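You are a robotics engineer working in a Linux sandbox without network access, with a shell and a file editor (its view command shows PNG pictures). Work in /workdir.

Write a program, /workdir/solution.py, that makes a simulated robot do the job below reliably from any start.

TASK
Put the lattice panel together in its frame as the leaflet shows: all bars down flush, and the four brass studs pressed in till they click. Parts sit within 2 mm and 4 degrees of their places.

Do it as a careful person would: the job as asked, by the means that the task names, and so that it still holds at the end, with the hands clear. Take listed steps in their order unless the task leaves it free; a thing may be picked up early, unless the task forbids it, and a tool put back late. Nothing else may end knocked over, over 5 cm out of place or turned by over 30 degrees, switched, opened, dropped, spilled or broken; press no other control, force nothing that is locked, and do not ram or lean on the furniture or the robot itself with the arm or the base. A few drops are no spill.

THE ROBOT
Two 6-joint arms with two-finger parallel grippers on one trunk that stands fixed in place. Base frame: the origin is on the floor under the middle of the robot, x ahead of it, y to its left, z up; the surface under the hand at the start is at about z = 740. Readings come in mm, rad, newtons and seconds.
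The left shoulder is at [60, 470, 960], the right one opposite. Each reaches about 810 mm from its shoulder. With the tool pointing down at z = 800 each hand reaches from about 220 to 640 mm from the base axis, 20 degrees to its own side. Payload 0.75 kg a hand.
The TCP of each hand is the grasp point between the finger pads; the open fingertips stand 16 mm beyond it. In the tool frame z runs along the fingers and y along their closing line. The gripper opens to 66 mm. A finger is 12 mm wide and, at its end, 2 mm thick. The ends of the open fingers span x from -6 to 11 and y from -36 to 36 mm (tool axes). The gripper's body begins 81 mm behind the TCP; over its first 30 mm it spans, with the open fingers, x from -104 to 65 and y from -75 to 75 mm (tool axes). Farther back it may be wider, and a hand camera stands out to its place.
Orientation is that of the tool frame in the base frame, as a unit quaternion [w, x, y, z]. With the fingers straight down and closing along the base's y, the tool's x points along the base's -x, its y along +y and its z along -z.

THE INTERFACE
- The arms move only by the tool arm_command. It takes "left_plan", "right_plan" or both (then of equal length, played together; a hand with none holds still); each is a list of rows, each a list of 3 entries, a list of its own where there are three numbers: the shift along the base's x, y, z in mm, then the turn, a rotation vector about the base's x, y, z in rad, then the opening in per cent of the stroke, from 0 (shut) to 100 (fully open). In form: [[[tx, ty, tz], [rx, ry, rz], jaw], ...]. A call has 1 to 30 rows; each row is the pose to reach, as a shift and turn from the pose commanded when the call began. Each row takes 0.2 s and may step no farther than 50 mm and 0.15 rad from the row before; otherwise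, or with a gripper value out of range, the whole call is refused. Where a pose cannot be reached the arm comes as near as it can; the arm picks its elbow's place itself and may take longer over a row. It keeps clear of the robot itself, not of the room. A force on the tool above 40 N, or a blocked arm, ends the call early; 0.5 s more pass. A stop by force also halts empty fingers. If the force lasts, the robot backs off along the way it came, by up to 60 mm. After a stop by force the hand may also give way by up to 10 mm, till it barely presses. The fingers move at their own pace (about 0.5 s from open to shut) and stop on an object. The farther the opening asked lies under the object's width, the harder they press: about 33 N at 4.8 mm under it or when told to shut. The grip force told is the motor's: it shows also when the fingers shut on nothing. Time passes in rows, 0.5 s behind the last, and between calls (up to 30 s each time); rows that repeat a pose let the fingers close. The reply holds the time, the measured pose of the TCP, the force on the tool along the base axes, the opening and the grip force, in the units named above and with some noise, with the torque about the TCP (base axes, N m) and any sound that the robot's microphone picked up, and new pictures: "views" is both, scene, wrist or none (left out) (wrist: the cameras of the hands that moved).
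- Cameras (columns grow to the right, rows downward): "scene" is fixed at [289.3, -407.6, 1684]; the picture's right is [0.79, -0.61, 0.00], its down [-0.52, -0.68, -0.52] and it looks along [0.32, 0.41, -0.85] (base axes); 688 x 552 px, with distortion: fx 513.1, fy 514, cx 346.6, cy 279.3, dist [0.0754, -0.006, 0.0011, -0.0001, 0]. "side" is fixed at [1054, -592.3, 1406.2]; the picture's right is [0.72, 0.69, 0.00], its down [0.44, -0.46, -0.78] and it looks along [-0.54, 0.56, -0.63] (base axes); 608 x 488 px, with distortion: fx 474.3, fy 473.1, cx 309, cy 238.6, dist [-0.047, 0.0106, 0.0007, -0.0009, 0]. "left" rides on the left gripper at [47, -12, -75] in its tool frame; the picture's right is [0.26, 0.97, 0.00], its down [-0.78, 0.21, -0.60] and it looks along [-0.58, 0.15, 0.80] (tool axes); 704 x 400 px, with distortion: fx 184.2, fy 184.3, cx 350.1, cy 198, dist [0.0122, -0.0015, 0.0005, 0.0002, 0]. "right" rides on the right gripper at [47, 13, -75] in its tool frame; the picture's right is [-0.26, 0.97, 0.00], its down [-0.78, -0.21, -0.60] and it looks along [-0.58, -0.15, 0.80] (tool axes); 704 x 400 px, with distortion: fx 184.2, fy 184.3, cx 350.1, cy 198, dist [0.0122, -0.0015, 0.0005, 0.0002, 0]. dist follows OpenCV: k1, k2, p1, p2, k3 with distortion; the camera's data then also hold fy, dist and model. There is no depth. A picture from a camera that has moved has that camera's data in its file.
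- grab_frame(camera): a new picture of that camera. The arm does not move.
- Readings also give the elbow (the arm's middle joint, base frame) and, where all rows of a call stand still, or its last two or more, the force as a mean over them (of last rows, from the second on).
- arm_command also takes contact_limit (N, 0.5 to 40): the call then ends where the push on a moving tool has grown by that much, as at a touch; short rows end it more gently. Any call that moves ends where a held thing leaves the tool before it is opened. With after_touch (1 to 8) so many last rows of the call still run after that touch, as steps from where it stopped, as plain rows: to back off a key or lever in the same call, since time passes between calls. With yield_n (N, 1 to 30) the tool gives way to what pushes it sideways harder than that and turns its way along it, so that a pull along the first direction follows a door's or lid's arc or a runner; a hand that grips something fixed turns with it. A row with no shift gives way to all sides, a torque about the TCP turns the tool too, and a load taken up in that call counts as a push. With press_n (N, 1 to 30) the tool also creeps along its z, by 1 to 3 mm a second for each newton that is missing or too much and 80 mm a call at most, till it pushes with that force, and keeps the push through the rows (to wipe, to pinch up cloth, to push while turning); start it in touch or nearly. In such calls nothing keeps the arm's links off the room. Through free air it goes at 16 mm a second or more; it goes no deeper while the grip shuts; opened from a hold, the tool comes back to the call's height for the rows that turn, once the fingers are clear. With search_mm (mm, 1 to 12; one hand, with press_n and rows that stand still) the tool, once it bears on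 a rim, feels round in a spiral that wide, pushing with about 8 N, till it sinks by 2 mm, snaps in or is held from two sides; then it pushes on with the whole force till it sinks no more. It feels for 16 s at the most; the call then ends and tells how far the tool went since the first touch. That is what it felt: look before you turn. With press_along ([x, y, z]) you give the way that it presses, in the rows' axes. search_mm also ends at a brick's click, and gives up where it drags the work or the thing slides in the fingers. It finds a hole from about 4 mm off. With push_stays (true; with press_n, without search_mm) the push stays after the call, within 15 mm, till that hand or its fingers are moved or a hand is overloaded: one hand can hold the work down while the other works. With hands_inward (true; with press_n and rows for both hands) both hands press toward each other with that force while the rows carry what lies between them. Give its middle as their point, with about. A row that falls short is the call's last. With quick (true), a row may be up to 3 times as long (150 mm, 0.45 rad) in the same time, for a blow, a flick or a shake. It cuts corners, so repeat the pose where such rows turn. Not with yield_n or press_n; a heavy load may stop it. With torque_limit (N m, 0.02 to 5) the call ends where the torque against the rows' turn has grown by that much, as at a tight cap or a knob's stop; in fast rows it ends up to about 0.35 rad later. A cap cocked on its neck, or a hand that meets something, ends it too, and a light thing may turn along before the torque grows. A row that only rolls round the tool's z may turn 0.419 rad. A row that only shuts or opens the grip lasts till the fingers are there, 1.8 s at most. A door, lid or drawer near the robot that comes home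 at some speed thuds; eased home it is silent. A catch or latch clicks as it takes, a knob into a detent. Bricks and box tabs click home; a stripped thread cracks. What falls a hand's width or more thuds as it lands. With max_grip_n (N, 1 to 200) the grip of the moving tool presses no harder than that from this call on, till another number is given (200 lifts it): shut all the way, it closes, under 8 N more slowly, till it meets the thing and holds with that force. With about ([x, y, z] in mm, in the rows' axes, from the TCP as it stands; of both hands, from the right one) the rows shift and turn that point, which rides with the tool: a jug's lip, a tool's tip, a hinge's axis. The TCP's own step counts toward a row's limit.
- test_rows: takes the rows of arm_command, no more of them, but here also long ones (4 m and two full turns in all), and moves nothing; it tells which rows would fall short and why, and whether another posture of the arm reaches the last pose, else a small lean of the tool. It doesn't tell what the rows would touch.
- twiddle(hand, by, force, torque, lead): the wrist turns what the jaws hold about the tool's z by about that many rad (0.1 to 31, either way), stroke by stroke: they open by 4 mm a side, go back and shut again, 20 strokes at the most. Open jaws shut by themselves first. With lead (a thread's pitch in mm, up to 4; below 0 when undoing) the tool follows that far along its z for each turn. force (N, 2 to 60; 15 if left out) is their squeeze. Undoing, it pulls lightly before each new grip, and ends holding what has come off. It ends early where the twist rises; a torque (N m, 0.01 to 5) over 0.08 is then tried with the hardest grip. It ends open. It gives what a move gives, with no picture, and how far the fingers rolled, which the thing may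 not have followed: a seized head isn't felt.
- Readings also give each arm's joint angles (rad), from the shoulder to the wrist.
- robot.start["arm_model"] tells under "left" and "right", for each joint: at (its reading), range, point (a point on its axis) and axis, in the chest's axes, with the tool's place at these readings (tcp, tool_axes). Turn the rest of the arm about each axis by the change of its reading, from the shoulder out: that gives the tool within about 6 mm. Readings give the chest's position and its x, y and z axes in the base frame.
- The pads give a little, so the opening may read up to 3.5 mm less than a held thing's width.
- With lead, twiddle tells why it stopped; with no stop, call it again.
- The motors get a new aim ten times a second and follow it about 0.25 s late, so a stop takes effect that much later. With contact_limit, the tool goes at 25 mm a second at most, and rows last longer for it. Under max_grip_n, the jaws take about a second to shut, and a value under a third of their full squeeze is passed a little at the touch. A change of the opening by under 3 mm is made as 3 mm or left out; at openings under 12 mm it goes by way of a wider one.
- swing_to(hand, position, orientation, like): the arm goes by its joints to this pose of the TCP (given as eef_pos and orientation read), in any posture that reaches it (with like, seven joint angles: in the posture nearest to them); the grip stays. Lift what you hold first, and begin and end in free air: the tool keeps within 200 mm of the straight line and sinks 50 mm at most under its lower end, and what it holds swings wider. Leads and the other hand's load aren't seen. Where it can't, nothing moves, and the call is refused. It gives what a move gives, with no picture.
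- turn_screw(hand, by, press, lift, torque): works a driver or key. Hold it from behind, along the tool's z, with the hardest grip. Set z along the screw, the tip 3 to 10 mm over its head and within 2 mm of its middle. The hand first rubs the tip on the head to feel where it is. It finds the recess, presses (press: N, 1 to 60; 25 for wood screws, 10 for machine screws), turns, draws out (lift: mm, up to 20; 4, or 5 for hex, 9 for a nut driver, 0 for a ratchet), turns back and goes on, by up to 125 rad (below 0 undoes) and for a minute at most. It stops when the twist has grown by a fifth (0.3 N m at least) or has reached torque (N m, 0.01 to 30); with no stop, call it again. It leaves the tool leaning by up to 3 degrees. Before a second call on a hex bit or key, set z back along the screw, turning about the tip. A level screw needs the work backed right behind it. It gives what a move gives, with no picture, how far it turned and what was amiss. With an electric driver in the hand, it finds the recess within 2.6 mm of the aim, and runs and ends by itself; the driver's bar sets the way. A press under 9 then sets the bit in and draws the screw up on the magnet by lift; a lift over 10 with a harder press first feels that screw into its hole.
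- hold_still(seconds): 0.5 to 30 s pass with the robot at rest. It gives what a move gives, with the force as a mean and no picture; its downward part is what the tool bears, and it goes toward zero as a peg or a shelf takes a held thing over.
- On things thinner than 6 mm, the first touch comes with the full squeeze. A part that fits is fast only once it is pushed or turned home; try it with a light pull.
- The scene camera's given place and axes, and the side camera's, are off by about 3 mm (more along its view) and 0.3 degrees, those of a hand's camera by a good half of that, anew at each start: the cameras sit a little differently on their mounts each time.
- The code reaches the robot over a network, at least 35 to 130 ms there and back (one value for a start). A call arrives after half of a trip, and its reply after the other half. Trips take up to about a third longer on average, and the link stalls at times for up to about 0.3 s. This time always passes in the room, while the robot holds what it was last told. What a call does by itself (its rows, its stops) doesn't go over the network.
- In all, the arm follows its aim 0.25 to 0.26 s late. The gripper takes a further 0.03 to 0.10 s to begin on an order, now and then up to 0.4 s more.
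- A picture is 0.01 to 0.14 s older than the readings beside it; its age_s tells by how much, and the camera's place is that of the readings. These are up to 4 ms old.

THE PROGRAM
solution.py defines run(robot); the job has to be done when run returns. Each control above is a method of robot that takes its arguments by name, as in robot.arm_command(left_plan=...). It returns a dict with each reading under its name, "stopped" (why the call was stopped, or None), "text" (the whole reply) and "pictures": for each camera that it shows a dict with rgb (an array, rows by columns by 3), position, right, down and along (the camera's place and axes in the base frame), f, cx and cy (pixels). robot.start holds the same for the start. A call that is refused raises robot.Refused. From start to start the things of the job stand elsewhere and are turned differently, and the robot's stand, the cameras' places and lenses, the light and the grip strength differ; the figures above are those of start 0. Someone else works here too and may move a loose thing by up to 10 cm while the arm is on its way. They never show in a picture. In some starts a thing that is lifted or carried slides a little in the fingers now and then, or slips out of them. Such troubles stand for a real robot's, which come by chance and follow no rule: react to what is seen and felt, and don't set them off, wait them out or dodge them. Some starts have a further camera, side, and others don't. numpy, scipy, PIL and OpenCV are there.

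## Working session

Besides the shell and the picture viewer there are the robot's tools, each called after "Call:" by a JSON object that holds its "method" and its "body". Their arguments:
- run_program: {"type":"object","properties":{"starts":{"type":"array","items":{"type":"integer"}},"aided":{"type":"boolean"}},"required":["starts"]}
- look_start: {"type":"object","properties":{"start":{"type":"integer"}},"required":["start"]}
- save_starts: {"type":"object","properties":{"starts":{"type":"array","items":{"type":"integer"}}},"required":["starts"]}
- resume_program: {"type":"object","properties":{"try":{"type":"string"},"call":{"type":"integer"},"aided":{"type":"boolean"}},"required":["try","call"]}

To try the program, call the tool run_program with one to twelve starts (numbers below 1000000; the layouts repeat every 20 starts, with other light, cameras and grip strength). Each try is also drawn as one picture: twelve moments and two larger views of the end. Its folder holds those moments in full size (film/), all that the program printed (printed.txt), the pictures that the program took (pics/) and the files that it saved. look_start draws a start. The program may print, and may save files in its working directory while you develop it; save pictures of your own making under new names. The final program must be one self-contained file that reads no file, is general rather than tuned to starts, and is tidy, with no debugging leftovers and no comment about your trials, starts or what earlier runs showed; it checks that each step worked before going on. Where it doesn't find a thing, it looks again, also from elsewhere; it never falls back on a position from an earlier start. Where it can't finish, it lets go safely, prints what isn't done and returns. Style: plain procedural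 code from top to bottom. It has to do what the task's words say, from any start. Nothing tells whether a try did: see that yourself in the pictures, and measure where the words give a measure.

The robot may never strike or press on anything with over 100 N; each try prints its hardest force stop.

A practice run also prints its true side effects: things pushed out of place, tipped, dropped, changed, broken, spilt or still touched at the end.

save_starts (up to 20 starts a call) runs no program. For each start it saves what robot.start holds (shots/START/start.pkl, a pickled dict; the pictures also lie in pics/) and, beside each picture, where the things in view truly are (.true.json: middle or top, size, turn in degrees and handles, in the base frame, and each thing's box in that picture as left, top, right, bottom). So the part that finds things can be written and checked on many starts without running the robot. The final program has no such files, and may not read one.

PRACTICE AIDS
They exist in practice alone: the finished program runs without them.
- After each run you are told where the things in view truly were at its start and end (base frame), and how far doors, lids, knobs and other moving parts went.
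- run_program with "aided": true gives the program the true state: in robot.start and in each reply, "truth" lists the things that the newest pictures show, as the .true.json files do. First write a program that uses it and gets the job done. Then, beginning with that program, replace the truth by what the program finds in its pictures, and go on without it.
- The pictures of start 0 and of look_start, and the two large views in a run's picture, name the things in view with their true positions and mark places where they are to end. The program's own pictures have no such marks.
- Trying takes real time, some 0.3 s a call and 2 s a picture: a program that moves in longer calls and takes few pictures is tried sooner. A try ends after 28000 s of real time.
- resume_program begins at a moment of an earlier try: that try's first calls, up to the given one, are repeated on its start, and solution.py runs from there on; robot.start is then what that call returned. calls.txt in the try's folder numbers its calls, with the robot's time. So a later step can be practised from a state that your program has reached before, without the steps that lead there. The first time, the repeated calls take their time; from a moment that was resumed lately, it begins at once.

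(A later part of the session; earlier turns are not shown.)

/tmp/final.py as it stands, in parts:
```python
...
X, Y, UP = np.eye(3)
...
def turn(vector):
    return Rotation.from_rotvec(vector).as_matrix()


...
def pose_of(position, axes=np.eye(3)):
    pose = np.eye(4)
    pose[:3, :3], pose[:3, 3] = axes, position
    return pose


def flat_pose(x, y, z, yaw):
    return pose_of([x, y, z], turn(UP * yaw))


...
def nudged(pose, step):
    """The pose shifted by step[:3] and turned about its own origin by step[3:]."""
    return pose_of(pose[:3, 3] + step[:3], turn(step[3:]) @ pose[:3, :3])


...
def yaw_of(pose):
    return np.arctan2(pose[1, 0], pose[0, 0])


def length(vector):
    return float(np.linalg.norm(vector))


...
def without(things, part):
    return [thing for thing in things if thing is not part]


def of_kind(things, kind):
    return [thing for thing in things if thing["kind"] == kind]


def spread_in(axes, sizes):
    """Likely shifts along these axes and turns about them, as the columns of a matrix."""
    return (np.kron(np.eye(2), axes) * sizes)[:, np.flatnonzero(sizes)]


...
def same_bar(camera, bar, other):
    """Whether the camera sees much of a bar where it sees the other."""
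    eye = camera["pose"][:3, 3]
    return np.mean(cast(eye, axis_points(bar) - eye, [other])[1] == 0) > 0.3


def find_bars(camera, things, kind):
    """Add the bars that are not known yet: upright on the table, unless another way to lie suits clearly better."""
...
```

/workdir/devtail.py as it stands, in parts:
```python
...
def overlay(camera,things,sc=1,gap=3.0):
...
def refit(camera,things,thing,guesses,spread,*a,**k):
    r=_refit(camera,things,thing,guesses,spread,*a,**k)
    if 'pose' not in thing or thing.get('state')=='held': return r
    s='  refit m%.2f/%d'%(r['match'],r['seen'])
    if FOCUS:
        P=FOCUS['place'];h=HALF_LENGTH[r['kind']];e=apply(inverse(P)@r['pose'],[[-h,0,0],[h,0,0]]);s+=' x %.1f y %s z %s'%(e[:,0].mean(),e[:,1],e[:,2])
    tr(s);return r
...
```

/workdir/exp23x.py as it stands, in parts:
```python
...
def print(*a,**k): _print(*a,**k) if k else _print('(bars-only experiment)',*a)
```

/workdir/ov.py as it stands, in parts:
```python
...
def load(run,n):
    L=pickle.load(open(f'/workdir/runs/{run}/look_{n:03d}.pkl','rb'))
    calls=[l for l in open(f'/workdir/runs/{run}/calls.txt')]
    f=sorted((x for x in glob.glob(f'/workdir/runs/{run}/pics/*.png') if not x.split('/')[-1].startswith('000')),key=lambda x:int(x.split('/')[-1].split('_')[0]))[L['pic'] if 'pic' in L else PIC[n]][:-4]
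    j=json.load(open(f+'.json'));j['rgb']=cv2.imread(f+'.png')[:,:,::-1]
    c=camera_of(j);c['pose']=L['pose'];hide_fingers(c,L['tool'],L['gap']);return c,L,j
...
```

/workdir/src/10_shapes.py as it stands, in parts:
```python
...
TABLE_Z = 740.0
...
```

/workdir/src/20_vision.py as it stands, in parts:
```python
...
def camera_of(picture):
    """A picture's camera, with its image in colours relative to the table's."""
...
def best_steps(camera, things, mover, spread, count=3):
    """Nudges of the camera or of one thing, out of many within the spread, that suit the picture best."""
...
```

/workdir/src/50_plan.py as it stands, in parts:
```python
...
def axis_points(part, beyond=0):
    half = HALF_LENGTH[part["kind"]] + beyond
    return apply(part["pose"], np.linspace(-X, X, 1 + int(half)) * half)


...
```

```bash
cd /workdir && cat > t40.py <<'EOF'
import sys
ARGS=sys.argv[1:];sys.argv=['x','','','1','1','-']
src=open('/workdir/ov.py').read().split("if __name__")[0];exec(src)
CASES=[('045_start162',(340,344,348,352,360,368),(606,323),(597,309,759,-80,96)),
       ('030_start111',(359,364,369),(610,243),(613,233,764,-35,101)),
       ('030_start120',(367,372,377),(640,232),(625,226,766,-28,95)),
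       ('030_start124',(291,296),(575,62),(571,56,760,0,42))]
def scene_eye(run): return np.array(json.load(open(sorted(glob.glob(f'/workdir/runs/{run}/pics/*scene.json'))[0]))['position'])
def show(p): return '(%.0f,%.0f,%.0f) yaw %.0f pitch %.0f roll %.0f'%(*p[:3,3],np.degrees(yaw_of(p)),np.degrees(np.arcsin(p[2,0])),np.degrees(np.arctan2(p[2,1],p[2,2])))
def cases():
    for run,ns,xy,truth in CASES:
        for n in ns:
            c,L,j=load(run,n);th=L['things']
            bar=min((t for t in th if t['kind'] in('short','long') and t['state']=='loose'),key=lambda t:length(t['pose'][:2,3]-xy))
            bar['eye']=scene_eye(run);yield run,n,c,th,bar,truth
def near_a(camera,things,bar,levels=(8,20,32,44),step=30,reaches=(10,7,5,3,2,2)):
    eye,trials=bar['eye'],[]
    for lv in product(TABLE_Z+np.array(levels),repeat=2):
        ends=np.array([end+(eye-end)*(l-end[2])/(eye-end)[2] for end,l in zip(axis_points(bar)[[0,-1]],lv)])
        way=(ends[1]-ends[0])/length(ends[1]-ends[0])
        pose=pose_of(ends.mean(0),turn(UP*np.arctan2(way[1],way[0]))@turn(-Y*np.arcsin(way[2])))
        guesses=[pose@pose_of([0,0,0],turn(X*r)) for r in np.radians(range(0,360,step))]
        trials.append(refit(camera,things,bar,guesses,spread_in(pose[:3,:3],(4,4,4,.15,.04,.04)),reaches))
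    return sorted(trials,key=support)[::-1]
if __name__=='__main__':
    ims=[]
    for run,n,c,th,bar,truth in cases():
        t0=time.time();T=near_a(c,th,bar);print(run,n,'truth',truth,'believed',show(bar['pose']),'%.0fs'%(time.time()-t0))
        for t in T[:3]: print('     ',show(t['pose']),'m%.2f/%d'%(t['match'],t['seen']))
        ims.append(overlay(c,[T[0]]+[dict(t,backdrop=True) for t in without(th,bar)],1,2.5))
    while len(ims)%3: ims.append(ims[0]*0)
    cv2.imwrite('/tmp/o.png',np.vstack([np.hstack(ims[i:i+3]) for i in range(0,len(ims),3)]))
EOF
timeout 560 python3 t40.py
```

```text
045_start162 340 truth (597, 309, 759, -80, 96) believed (606,324,747) yaw -76 pitch 0 roll 90 12s
      (600,313,759) yaw -80 pitch 6 roll 90 m0.78/334
      (600,313,759) yaw -80 pitch 6 roll 90 m0.78/334
      (600,313,759) yaw -80 pitch 7 roll 90 m0.78/334
045_start162 344 truth (597, 309, 759, -80, 96) believed (606,324,747) yaw -76 pitch 0 roll 90 12s
      (600,313,760) yaw -80 pitch 6 roll 90 m0.77/368
      (600,313,760) yaw -80 pitch 6 roll 90 m0.77/368
      (600,313,760) yaw -80 pitch 6 roll 90 m0.76/368
045_start162 348 truth (597, 309, 759, -80, 96) believed (606,324,747) yaw -76 pitch 0 roll 90 7s
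      (600,313,760) yaw -80 pitch 7 roll 85 m0.86/117
      (600,313,762) yaw -80 pitch 8 roll 84 m0.86/119
      (600,313,759) yaw -80 pitch 6 roll 85 m0.85/116
045_start162 352 truth (597, 309, 759, -80, 96) believed (606,323,747) yaw -76 pitch 0 roll 90 7s
      (599,313,760) yaw -80 pitch 5 roll 73 m0.82/136
      (600,313,761) yaw -80 pitch 7 roll 83 m0.80/153
      (599,313,761) yaw -80 pitch 6 roll 74 m0.81/111
045_start162 360 truth (597, 309, 759, -80, 96) believed (606,324,747) yaw -76 pitch 0 roll 90 10s
      (600,312,760) yaw -80 pitch 6 roll 90 m0.79/327
      (600,312,760) yaw -80 pitch 6 roll 90 m0.79/327
      (600,312,760) yaw -80 pitch 7 roll 90 m0.79/327
045_start162 368 truth (597, 309, 759, -80, 96) believed (606,323,747) yaw -76 pitch 0 roll 90 11s
      (600,313,759) yaw -80 pitch 6 roll 89 m0.75/364
      (600,313,759) yaw -80 pitch 6 roll 89 m0.75/364
      (600,313,759) yaw -80 pitch 6 roll 89 m0.75/364
030_start111 359 truth (613, 233, 764, -35, 101) believed (610,243,752) yaw 157 pitch 0 roll 0 7s
      (606,232,769) yaw 144 pitch -10 roll 73 m0.77/146
      (606,235,760) yaw 148 pitch 1 roll 73 m0.72/149
      (607,233,763) yaw 146 pitch -5 roll 73 m0.72/146
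030_start111 364 truth (613, 233, 764, -35, 101) believed (609,243,752) yaw 157 pitch 0 roll 0 7s
      (603,232,772) yaw 145 pitch -7 roll 70 m0.71/143
      (607,231,763) yaw 145 pitch -7 roll 101 m0.72/114
      (604,237,758) yaw 148 pitch 2 roll 70 m0.60/148
030_start111 369 truth (613, 233, 764, -35, 101) believed (609,243,752) yaw 157 pitch 0 roll 0 7s
      (607,230,765) yaw 144 pitch -9 roll 100 m0.78/124
      (606,231,763) yaw 145 pitch -7 roll 102 m0.75/124
      (605,235,761) yaw 148 pitch 1 roll 71 m0.69/157
030_start120 367 truth (625, 226, 766, -28, 95) believed (643,238,747) yaw 159 pitch 0 roll 90 11s
      (639,225,766) yaw 152 pitch -9 roll 91 m0.66/318
      (639,225,766) yaw 152 pitch -9 roll 91 m0.65/319
      (639,225,766) yaw 152 pitch -8 roll 91 m0.64/317
030_start120 372 truth (625, 226, 766, -28, 95) believed (637,226,764) yaw 166 pitch 9 roll 89 12s
      (639,225,766) yaw 152 pitch -9 roll 96 m0.71/290
      (638,225,766) yaw 152 pitch -9 roll 96 m0.71/290
      (639,225,766) yaw 152 pitch -9 roll 96 m0.71/290
030_start120 377 truth (625, 226, 766, -28, 95) believed (636,225,766) yaw 167 pitch 9 roll 89 10s
      (637,225,769) yaw 152 pitch -7 roll 96 m0.50/209
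      (636,225,770) yaw 153 pitch -5 roll 97 m0.44/209
      (635,225,773) yaw 153 pitch -1 roll 96 m0.40/220
030_start124 291 truth (571, 56, 760, 0, 42) believed (575,62,752) yaw 0 pitch 0 roll 0 10s
      (574,57,760) yaw 0 pitch 0 roll -45 m0.99/69
      (575,57,763) yaw -0 pitch 3 roll -39 m0.74/91
      (574,58,755) yaw 1 pitch -3 roll -49 m0.75/59
030_start124 296 truth (571, 56, 760, 0, 42) believed (574,62,752) yaw 0 pitch 0 roll 0 10s
      (574,57,760) yaw 0 pitch 0 roll -45 m0.96/71
      (574,58,755) yaw 1 pitch -2 roll -49 m0.75/61
      (572,57,764) yaw 0 pitch -2 roll -54 m0.64/99
```

View /tmp/o.png

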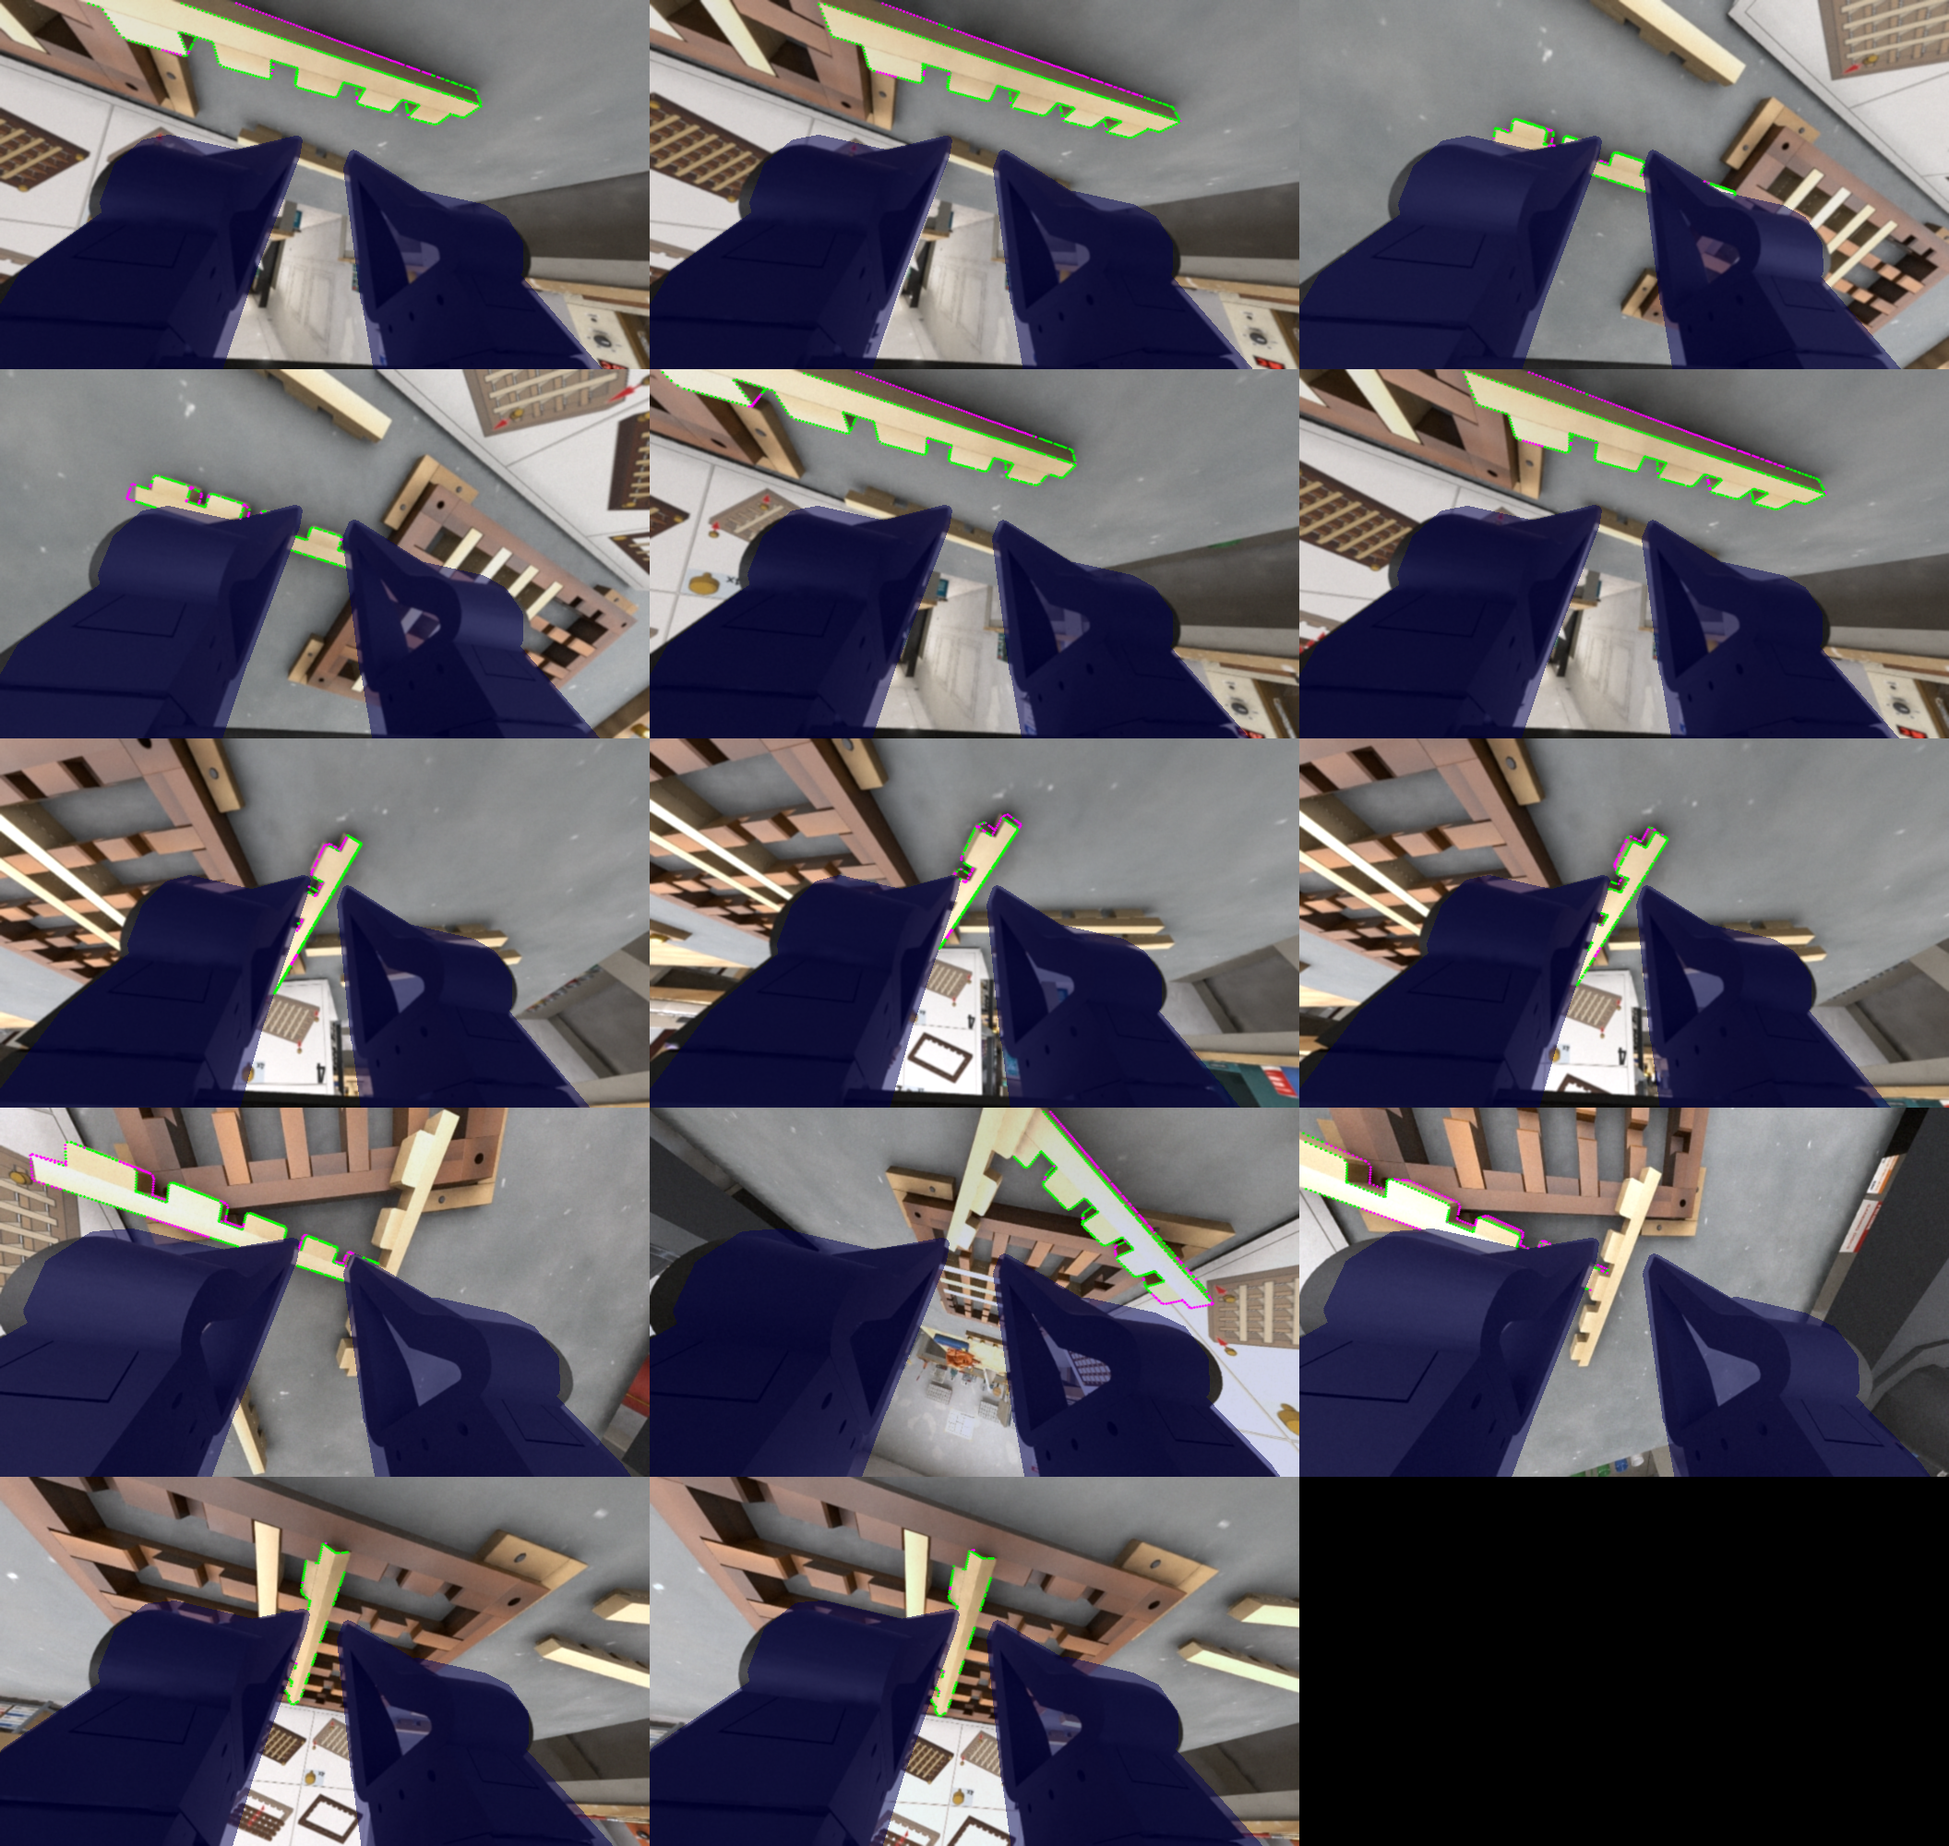

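```bash
cd /workdir && cat > t41.py <<'EOF'
exec(open('/workdir/t40.py').read().split("if __name__=='__main__':\n    ims")[0])
def scene_at(run,n):
    L,pic=pickle.load(open(f'/workdir/runs/{run}/truth_{n:03d}.pkl','rb'))
    f=sorted((x for x in glob.glob(f'/workdir/runs/{run}/pics/*.png') if not x.split('/')[-1].startswith('000')),key=lambda x:int(x.split('/')[-1].split('_')[0]))[pic][:-4]
    j=json.load(open(f+'.json'));j['rgb']=cv2.imread(f+'.png')[:,:,::-1];c=camera_of(j)
    A,th,_=pickle.load(open(f'/workdir/runs/{run}/state_{n:03d}.pkl','rb'))
    return c,th,L,j
LOG=[]
_refit=refit
def refit(*a,**k):
    r=_refit(*a,**k);LOG.append(r);return r
run,n,kind=ARGS[0],int(ARGS[1]),ARGS[2]
c,th,L,j=scene_at(run,n);before=list(th)
for t in L:
    if 'bar' in t['name'] and (t.get('tilt') or abs(t['centre'][2]-752)>1): print('TRUTH',t['name'],t['centre'],t['yaw'],t['tilt'],t['foot_top_z'])
find_bars(c,th,kind)
B=sorted(LOG,key=support)[::-1]
for b in B[:14]: print(show(b['pose']),'m%.2f/%d'%(b['match'],b['seen']),'dup' if any(same_bar(c,b,o) for o in of_kind(before,kind)) else '')
cv2.imwrite('/tmp/o.png',cv2.resize(j['rgb'][150:450,180:500,::-1],None,fx=3,fy=3,interpolation=cv2.INTER_CUBIC))
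EOF
python3 t41.py 030_start119 131 long; ls runs/028_start1{19,20,04,07,11}/truth*
```

```text
TRUTH long teak bar [529.0, 20.0, 760.0] 90.0 90 [740.0, 781.0]
(555,184,771) yaw -0 pitch 0 roll 90 m0.42/98 
(540,179,776) yaw -0 pitch 0 roll 180 m0.35/93 
(575,212,747) yaw 0 pitch 0 roll 90 m0.15/20 
runs/028_start104/truth_103.pkl
runs/028_start104/truth_123.pkl
runs/028_start104/truth_149.pkl
runs/028_start104/truth_171.pkl
runs/028_start104/truth_176.pkl
runs/028_start104/truth_195.pkl
runs/028_start104/truth_200.pkl
runs/028_start107/truth_068.pkl
runs/028_start107/truth_100.pkl
runs/028_start107/truth_130.pkl
runs/028_start107/truth_135.pkl
runs/028_start111/truth_039.pkl
runs/028_start111/truth_072.pkl
runs/028_start111/truth_103.pkl
runs/028_start111/truth_122.pkl
runs/028_start111/truth_174.pkl
runs/028_start111/truth_179.pkl
runs/028_start111/truth_200.pkl
runs/028_start111/truth_206.pkl
runs/028_start119/truth_110.pkl
runs/028_start119/truth_115.pkl
runs/028_start119/truth_168.pkl
runs/028_start119/truth_173.pkl
runs/028_start120/truth_070.pkl
runs/028_start120/truth_098.pkl
runs/028_start120/truth_117.pkl
runs/028_start120/truth_142.pkl
runs/028_start120/truth_208.pkl
runs/028_start120/truth_240.pkl
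runs/028_start120/truth_269.pkl
runs/028_start120/truth_288.pkl
runs/028_start120/truth_315.pkl
runs/028_start120/truth_334.pkl
runs/028_start120/truth_339.pkl
runs/028_start120/truth_357.pkl
runs/028_start120/truth_362.pkl
```

View /tmp/o.png

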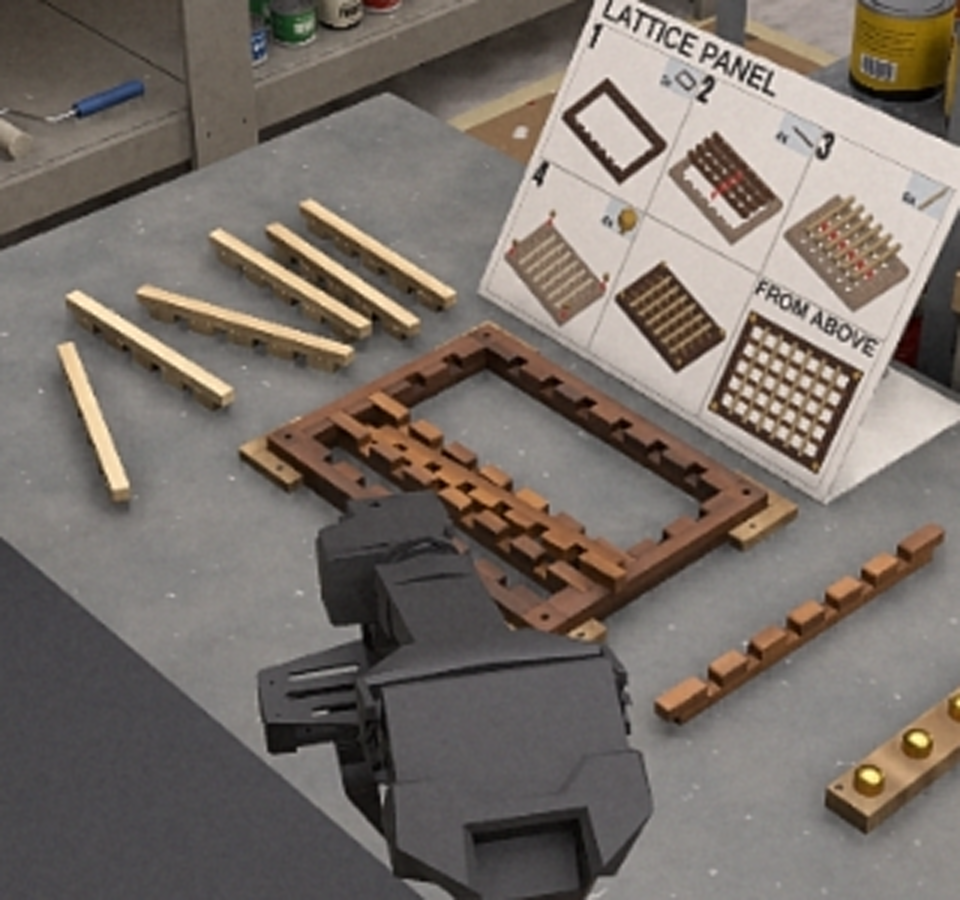

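```bash
cd /workdir && grep -E "look |LOOK" runs/030_start119/trace.txt | tail -22 | cut -c1-100; cat > t42.py <<'EOF'
exec(open('/workdir/t40.py').read().split("if __name__=='__main__':\n    ims")[0])
def near_b(camera,things,bar,sizes=(12,12,6,.12,.06,.1),step=30,rises=(14,28),count=3):
    backdrop=[dict(t,backdrop=True) for t in without(things,bar)];trials=[]
    for roll,rise in product(np.radians(range(0,360,step)),rises):
        pose=flat_pose(*bar['pose'][:2,3],TABLE_Z+rise,yaw_of(bar['pose']));spread=spread_in(pose[:3,:3],sizes)
        trial=dict(bar,pose=pose@pose_of([0,0,0],turn(X*roll)))
        steps=best_steps(camera,[trial]+backdrop,trial,spread,count)
        trials.append(refit(camera,things,bar,[nudged(trial['pose'],s) for s in steps],spread,(10,7,5,3,2,2)))
    return sorted(trials,key=support)[::-1]
def cases119(ns):
    for n in ns:
        c,L,j=load('030_start119',n)
        yield '119',n,c,L['things'],dict(kind='long',state='loose',pose=flat_pose(545,27,803,-np.pi/2)),(529,20,760,90,90)
if __name__=='__main__':
    ims=[]
    for run,n,c,th,bar,truth in (cases119(map(int,ARGS)) if ARGS else cases()):
        t0=time.time();T=near_b(c,th,bar);print(run,n,'truth',truth,'believed',show(bar['pose']),'%.0fs'%(time.time()-t0))
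        for t in T[:3]: print('     ',show(t['pose']),'m%.2f/%d'%(t['match'],t['seen']))
        ims.append(overlay(c,[T[0]]+[dict(t,backdrop=True) for t in without(th,bar)],1,2.5))
    while len(ims)%3: ims.append(ims[0]*0)
    cv2.imwrite('/tmp/o.png',np.vstack([np.hstack(ims[i:i+3]) for i in range(0,len(ims),3)]))
EOF
timeout 560 python3 t42.py
```

```text
LOOK ROUND 456
  look 458 l m0.82/1488 shift 0.2 1 F [ 2.2 -2.3 -0.3]
  look 460 l m0.78/1540 shift 0.2 1 F [-5.5  2.3 -0.7]
  look 462 l m0.74/1689 shift 0.5 1 F [ 3.  -2.   0.2]
  look 464 l m0.77/1502 shift 0.4 2 F [1.6 0.  0.7]
  look 466 l m0.78/703 shift 0.1 1 F [-1.   2.  -1.7]
  look 469 r m0.71/983 shift 0.1 1 F [-2.6 -2.4 -2. ]
  look 471 r m0.74/1555 shift 0.3 2 F [ 2.5  1.6 -1.6]
  look 473 r m0.66/1392 shift 0.2 2 F [ 0.3 -0.1  0.3]
  look 475 r m0.70/1135 shift 0.6 1 F [ 1.3  1.4 -0.2]
  look 477 r m0.65/537 shift 0.2 1 F [0.4 0.4 0.3]
LOOK ROUND 479
  look 481 l m0.81/1450 shift 0.4 1 F [-4.5  2.6 -0.9]
  look 483 l m0.77/1537 shift 0.3 1 F [-3.5  2.2 -0.4]
  look 485 l m0.75/1693 shift 0.4 2 F [ 0.1 -0.6 -0.6]
  look 487 l m0.77/1501 shift 0.5 2 F [-2.2  0.8 -0.2]
  look 489 l m0.76/709 shift 0.3 3 F [ 1.  -2.6 -1.8]
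  look 492 r m0.70/1000 shift 0.4 1 F [-3.8 -3.9 -1. ]
  look 494 r m0.75/1549 shift 0.2 2 F [ 4.1  3.1 -0.7]
  look 496 r m0.66/1383 shift 0.4 1 F [3.1 1.3 0.4]
  look 498 r m0.70/1136 shift 0.3 1 F [-2.6 -1.3 -0.4]
  look 500 r m0.64/545 shift 0.1 1 F [-1.4 -1.8 -1.7]
045_start162 340 truth (597, 309, 759, -80, 96) believed (606,324,747) yaw -76 pitch 0 roll 90 7s
      (600,313,759) yaw -80 pitch 6 roll 90 m0.79/336
      (600,313,759) yaw -80 pitch 6 roll 90 m0.78/334
      (600,313,759) yaw -80 pitch 6 roll 90 m0.78/334
045_start162 344 truth (597, 309, 759, -80, 96) believed (606,324,747) yaw -76 pitch 0 roll 90 7s
      (600,313,760) yaw -80 pitch 6 roll 90 m0.77/368
      (600,313,760) yaw -80 pitch 6 roll 90 m0.76/365
      (600,313,760) yaw -80 pitch 6 roll 90 m0.76/368
045_start162 348 truth (597, 309, 759, -80, 96) believed (606,324,747) yaw -76 pitch 0 roll 90 4s
      (599,313,761) yaw -80 pitch 6 roll 74 m0.91/92
      (600,313,760) yaw -80 pitch 7 roll 85 m0.87/123
      (600,313,759) yaw -80 pitch 6 roll 85 m0.87/119
045_start162 352 truth (597, 309, 759, -80, 96) believed (606,323,747) yaw -76 pitch 0 roll 90 5s
      (600,313,760) yaw -80 pitch 6 roll 83 m0.80/156
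      (599,313,761) yaw -80 pitch 6 roll 73 m0.81/135
      (599,313,760) yaw -80 pitch 6 roll 78 m0.82/112
045_start162 360 truth (597, 309, 759, -80, 96) believed (606,324,747) yaw -76 pitch 0 roll 90 7s
      (600,312,760) yaw -80 pitch 6 roll 90 m0.79/327
      (600,312,760) yaw -80 pitch 7 roll 90 m0.79/327
      (600,312,760) yaw -80 pitch 7 roll 90 m0.79/327
045_start162 368 truth (597, 309, 759, -80, 96) believed (606,323,747) yaw -76 pitch 0 roll 90 6s
      (600,313,759) yaw -80 pitch 6 roll 89 m0.75/364
      (600,313,759) yaw -80 pitch 6 roll 90 m0.75/363
      (600,313,759) yaw -80 pitch 6 roll 90 m0.75/363
030_start111 359 truth (613, 233, 764, -35, 101) believed (610,243,752) yaw 157 pitch 0 roll 0 4s
      (609,237,767) yaw 146 pitch -6 roll -17 m0.81/202
      (610,239,760) yaw 147 pitch -3 roll -17 m0.78/199
      (606,235,762) yaw 148 pitch 1 roll 73 m0.74/148
030_start111 364 truth (613, 233, 764, -35, 101) believed (609,243,752) yaw 157 pitch 0 roll 0 4s
      (608,241,760) yaw 147 pitch -2 roll -20 m0.76/185
      (608,241,759) yaw 148 pitch -1 roll -20 m0.75/185
      (607,231,764) yaw 145 pitch -8 roll 100 m0.73/113
030_start111 369 truth (613, 233, 764, -35, 101) believed (609,243,752) yaw 157 pitch 0 roll 0 4s
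      (609,240,758) yaw 148 pitch -0 roll -19 m0.75/199
      (616,233,766) yaw 147 pitch -1 roll -19 m0.73/191
      (604,234,766) yaw 147 pitch -2 roll 71 m0.75/158
030_start120 367 truth (625, 226, 766, -28, 95) believed (643,238,747) yaw 159 pitch 0 roll 90 5s
      (639,225,766) yaw 152 pitch -9 roll 91 m0.66/318
      (639,225,766) yaw 152 pitch -9 roll 91 m0.65/317
      (638,225,766) yaw 152 pitch -9 roll 94 m0.55/316
030_start120 372 truth (625, 226, 766, -28, 95) believed (637,226,764) yaw 166 pitch 9 roll 89 6s
      (639,225,766) yaw 152 pitch -9 roll 95 m0.71/290
      (639,225,766) yaw 152 pitch -9 roll 96 m0.71/289
      (639,225,766) yaw 152 pitch -9 roll 96 m0.70/290
030_start120 377 truth (625, 226, 766, -28, 95) believed (636,225,766) yaw 167 pitch 9 roll 89 5s
      (638,225,766) yaw 152 pitch -9 roll 96 m0.49/205
      (636,225,769) yaw 153 pitch -7 roll 98 m0.47/209
      (639,226,764) yaw 153 pitch -5 roll 89 m0.45/182
030_start124 291 truth (571, 56, 760, 0, 42) believed (575,62,752) yaw 0 pitch 0 roll 0 5s
      (575,57,759) yaw -0 pitch 0 roll -46 m0.98/59
      (574,57,760) yaw 0 pitch -0 roll -41 m0.90/89
      (573,57,761) yaw 0 pitch -0 roll -37 m0.83/83
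030_start124 296 truth (571, 56, 760, 0, 42) believed (574,62,752) yaw 0 pitch 0 roll 0 5s
      (574,57,760) yaw 0 pitch 0 roll -40 m0.87/92
      (575,57,759) yaw -0 pitch 1 roll -48 m0.91/58
      (573,64,761) yaw 0 pitch -1 roll 9 m0.68/176
```

```bash
cd /workdir && timeout 500 python3 t42.py 458 460 462 469 471 473
```

```text
119 458 truth (529, 20, 760, 90, 90) believed (545,27,803) yaw -90 pitch 0 roll 0 3s
      (589,4,754) yaw -89 pitch -1 roll 2 m0.97/62
      (586,5,757) yaw -91 pitch 0 roll 3 m0.95/64
      (573,8,772) yaw -95 pitch 6 roll 6 m0.79/66
119 460 truth (529, 20, 760, 90, 90) believed (545,27,803) yaw -90 pitch 0 roll 0 6s
      (527,27,762) yaw -90 pitch 6 roll 106 m0.74/176
      (550,5,751) yaw -89 pitch -1 roll -179 m0.75/69
      (550,5,754) yaw -90 pitch -1 roll 6 m0.67/128
119 462 truth (529, 20, 760, 90, 90) believed (545,27,803) yaw -90 pitch 0 roll 0 7s
      (525,28,761) yaw -90 pitch 5 roll 88 m0.97/141
      (590,4,752) yaw -90 pitch -0 roll 2 m0.76/225
      (579,12,761) yaw -90 pitch -0 roll 179 m0.66/182
119 469 truth (529, 20, 760, 90, 90) believed (545,27,803) yaw -90 pitch 0 roll 0 4s
      (585,42,759) yaw -91 pitch 1 roll 4 m0.92/74
      (585,42,759) yaw -90 pitch 0 roll 7 m0.86/80
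      (522,27,766) yaw -88 pitch 2 roll 88 m0.78/73
119 471 truth (529, 20, 760, 90, 90) believed (545,27,803) yaw -90 pitch 0 roll 0 6s
      (526,27,760) yaw -90 pitch 5 roll 90 m0.91/171
      (526,27,760) yaw -90 pitch 5 roll 90 m0.90/173
      (526,27,760) yaw -90 pitch 5 roll 90 m0.89/172
119 473 truth (529, 20, 760, 90, 90) believed (545,27,803) yaw -90 pitch 0 roll 0 8s
      (526,27,761) yaw -90 pitch 5 roll 89 m0.90/227
      (526,27,760) yaw -90 pitch 5 roll 90 m0.90/226
      (527,-13,762) yaw -90 pitch 4 roll 90 m0.65/272
```

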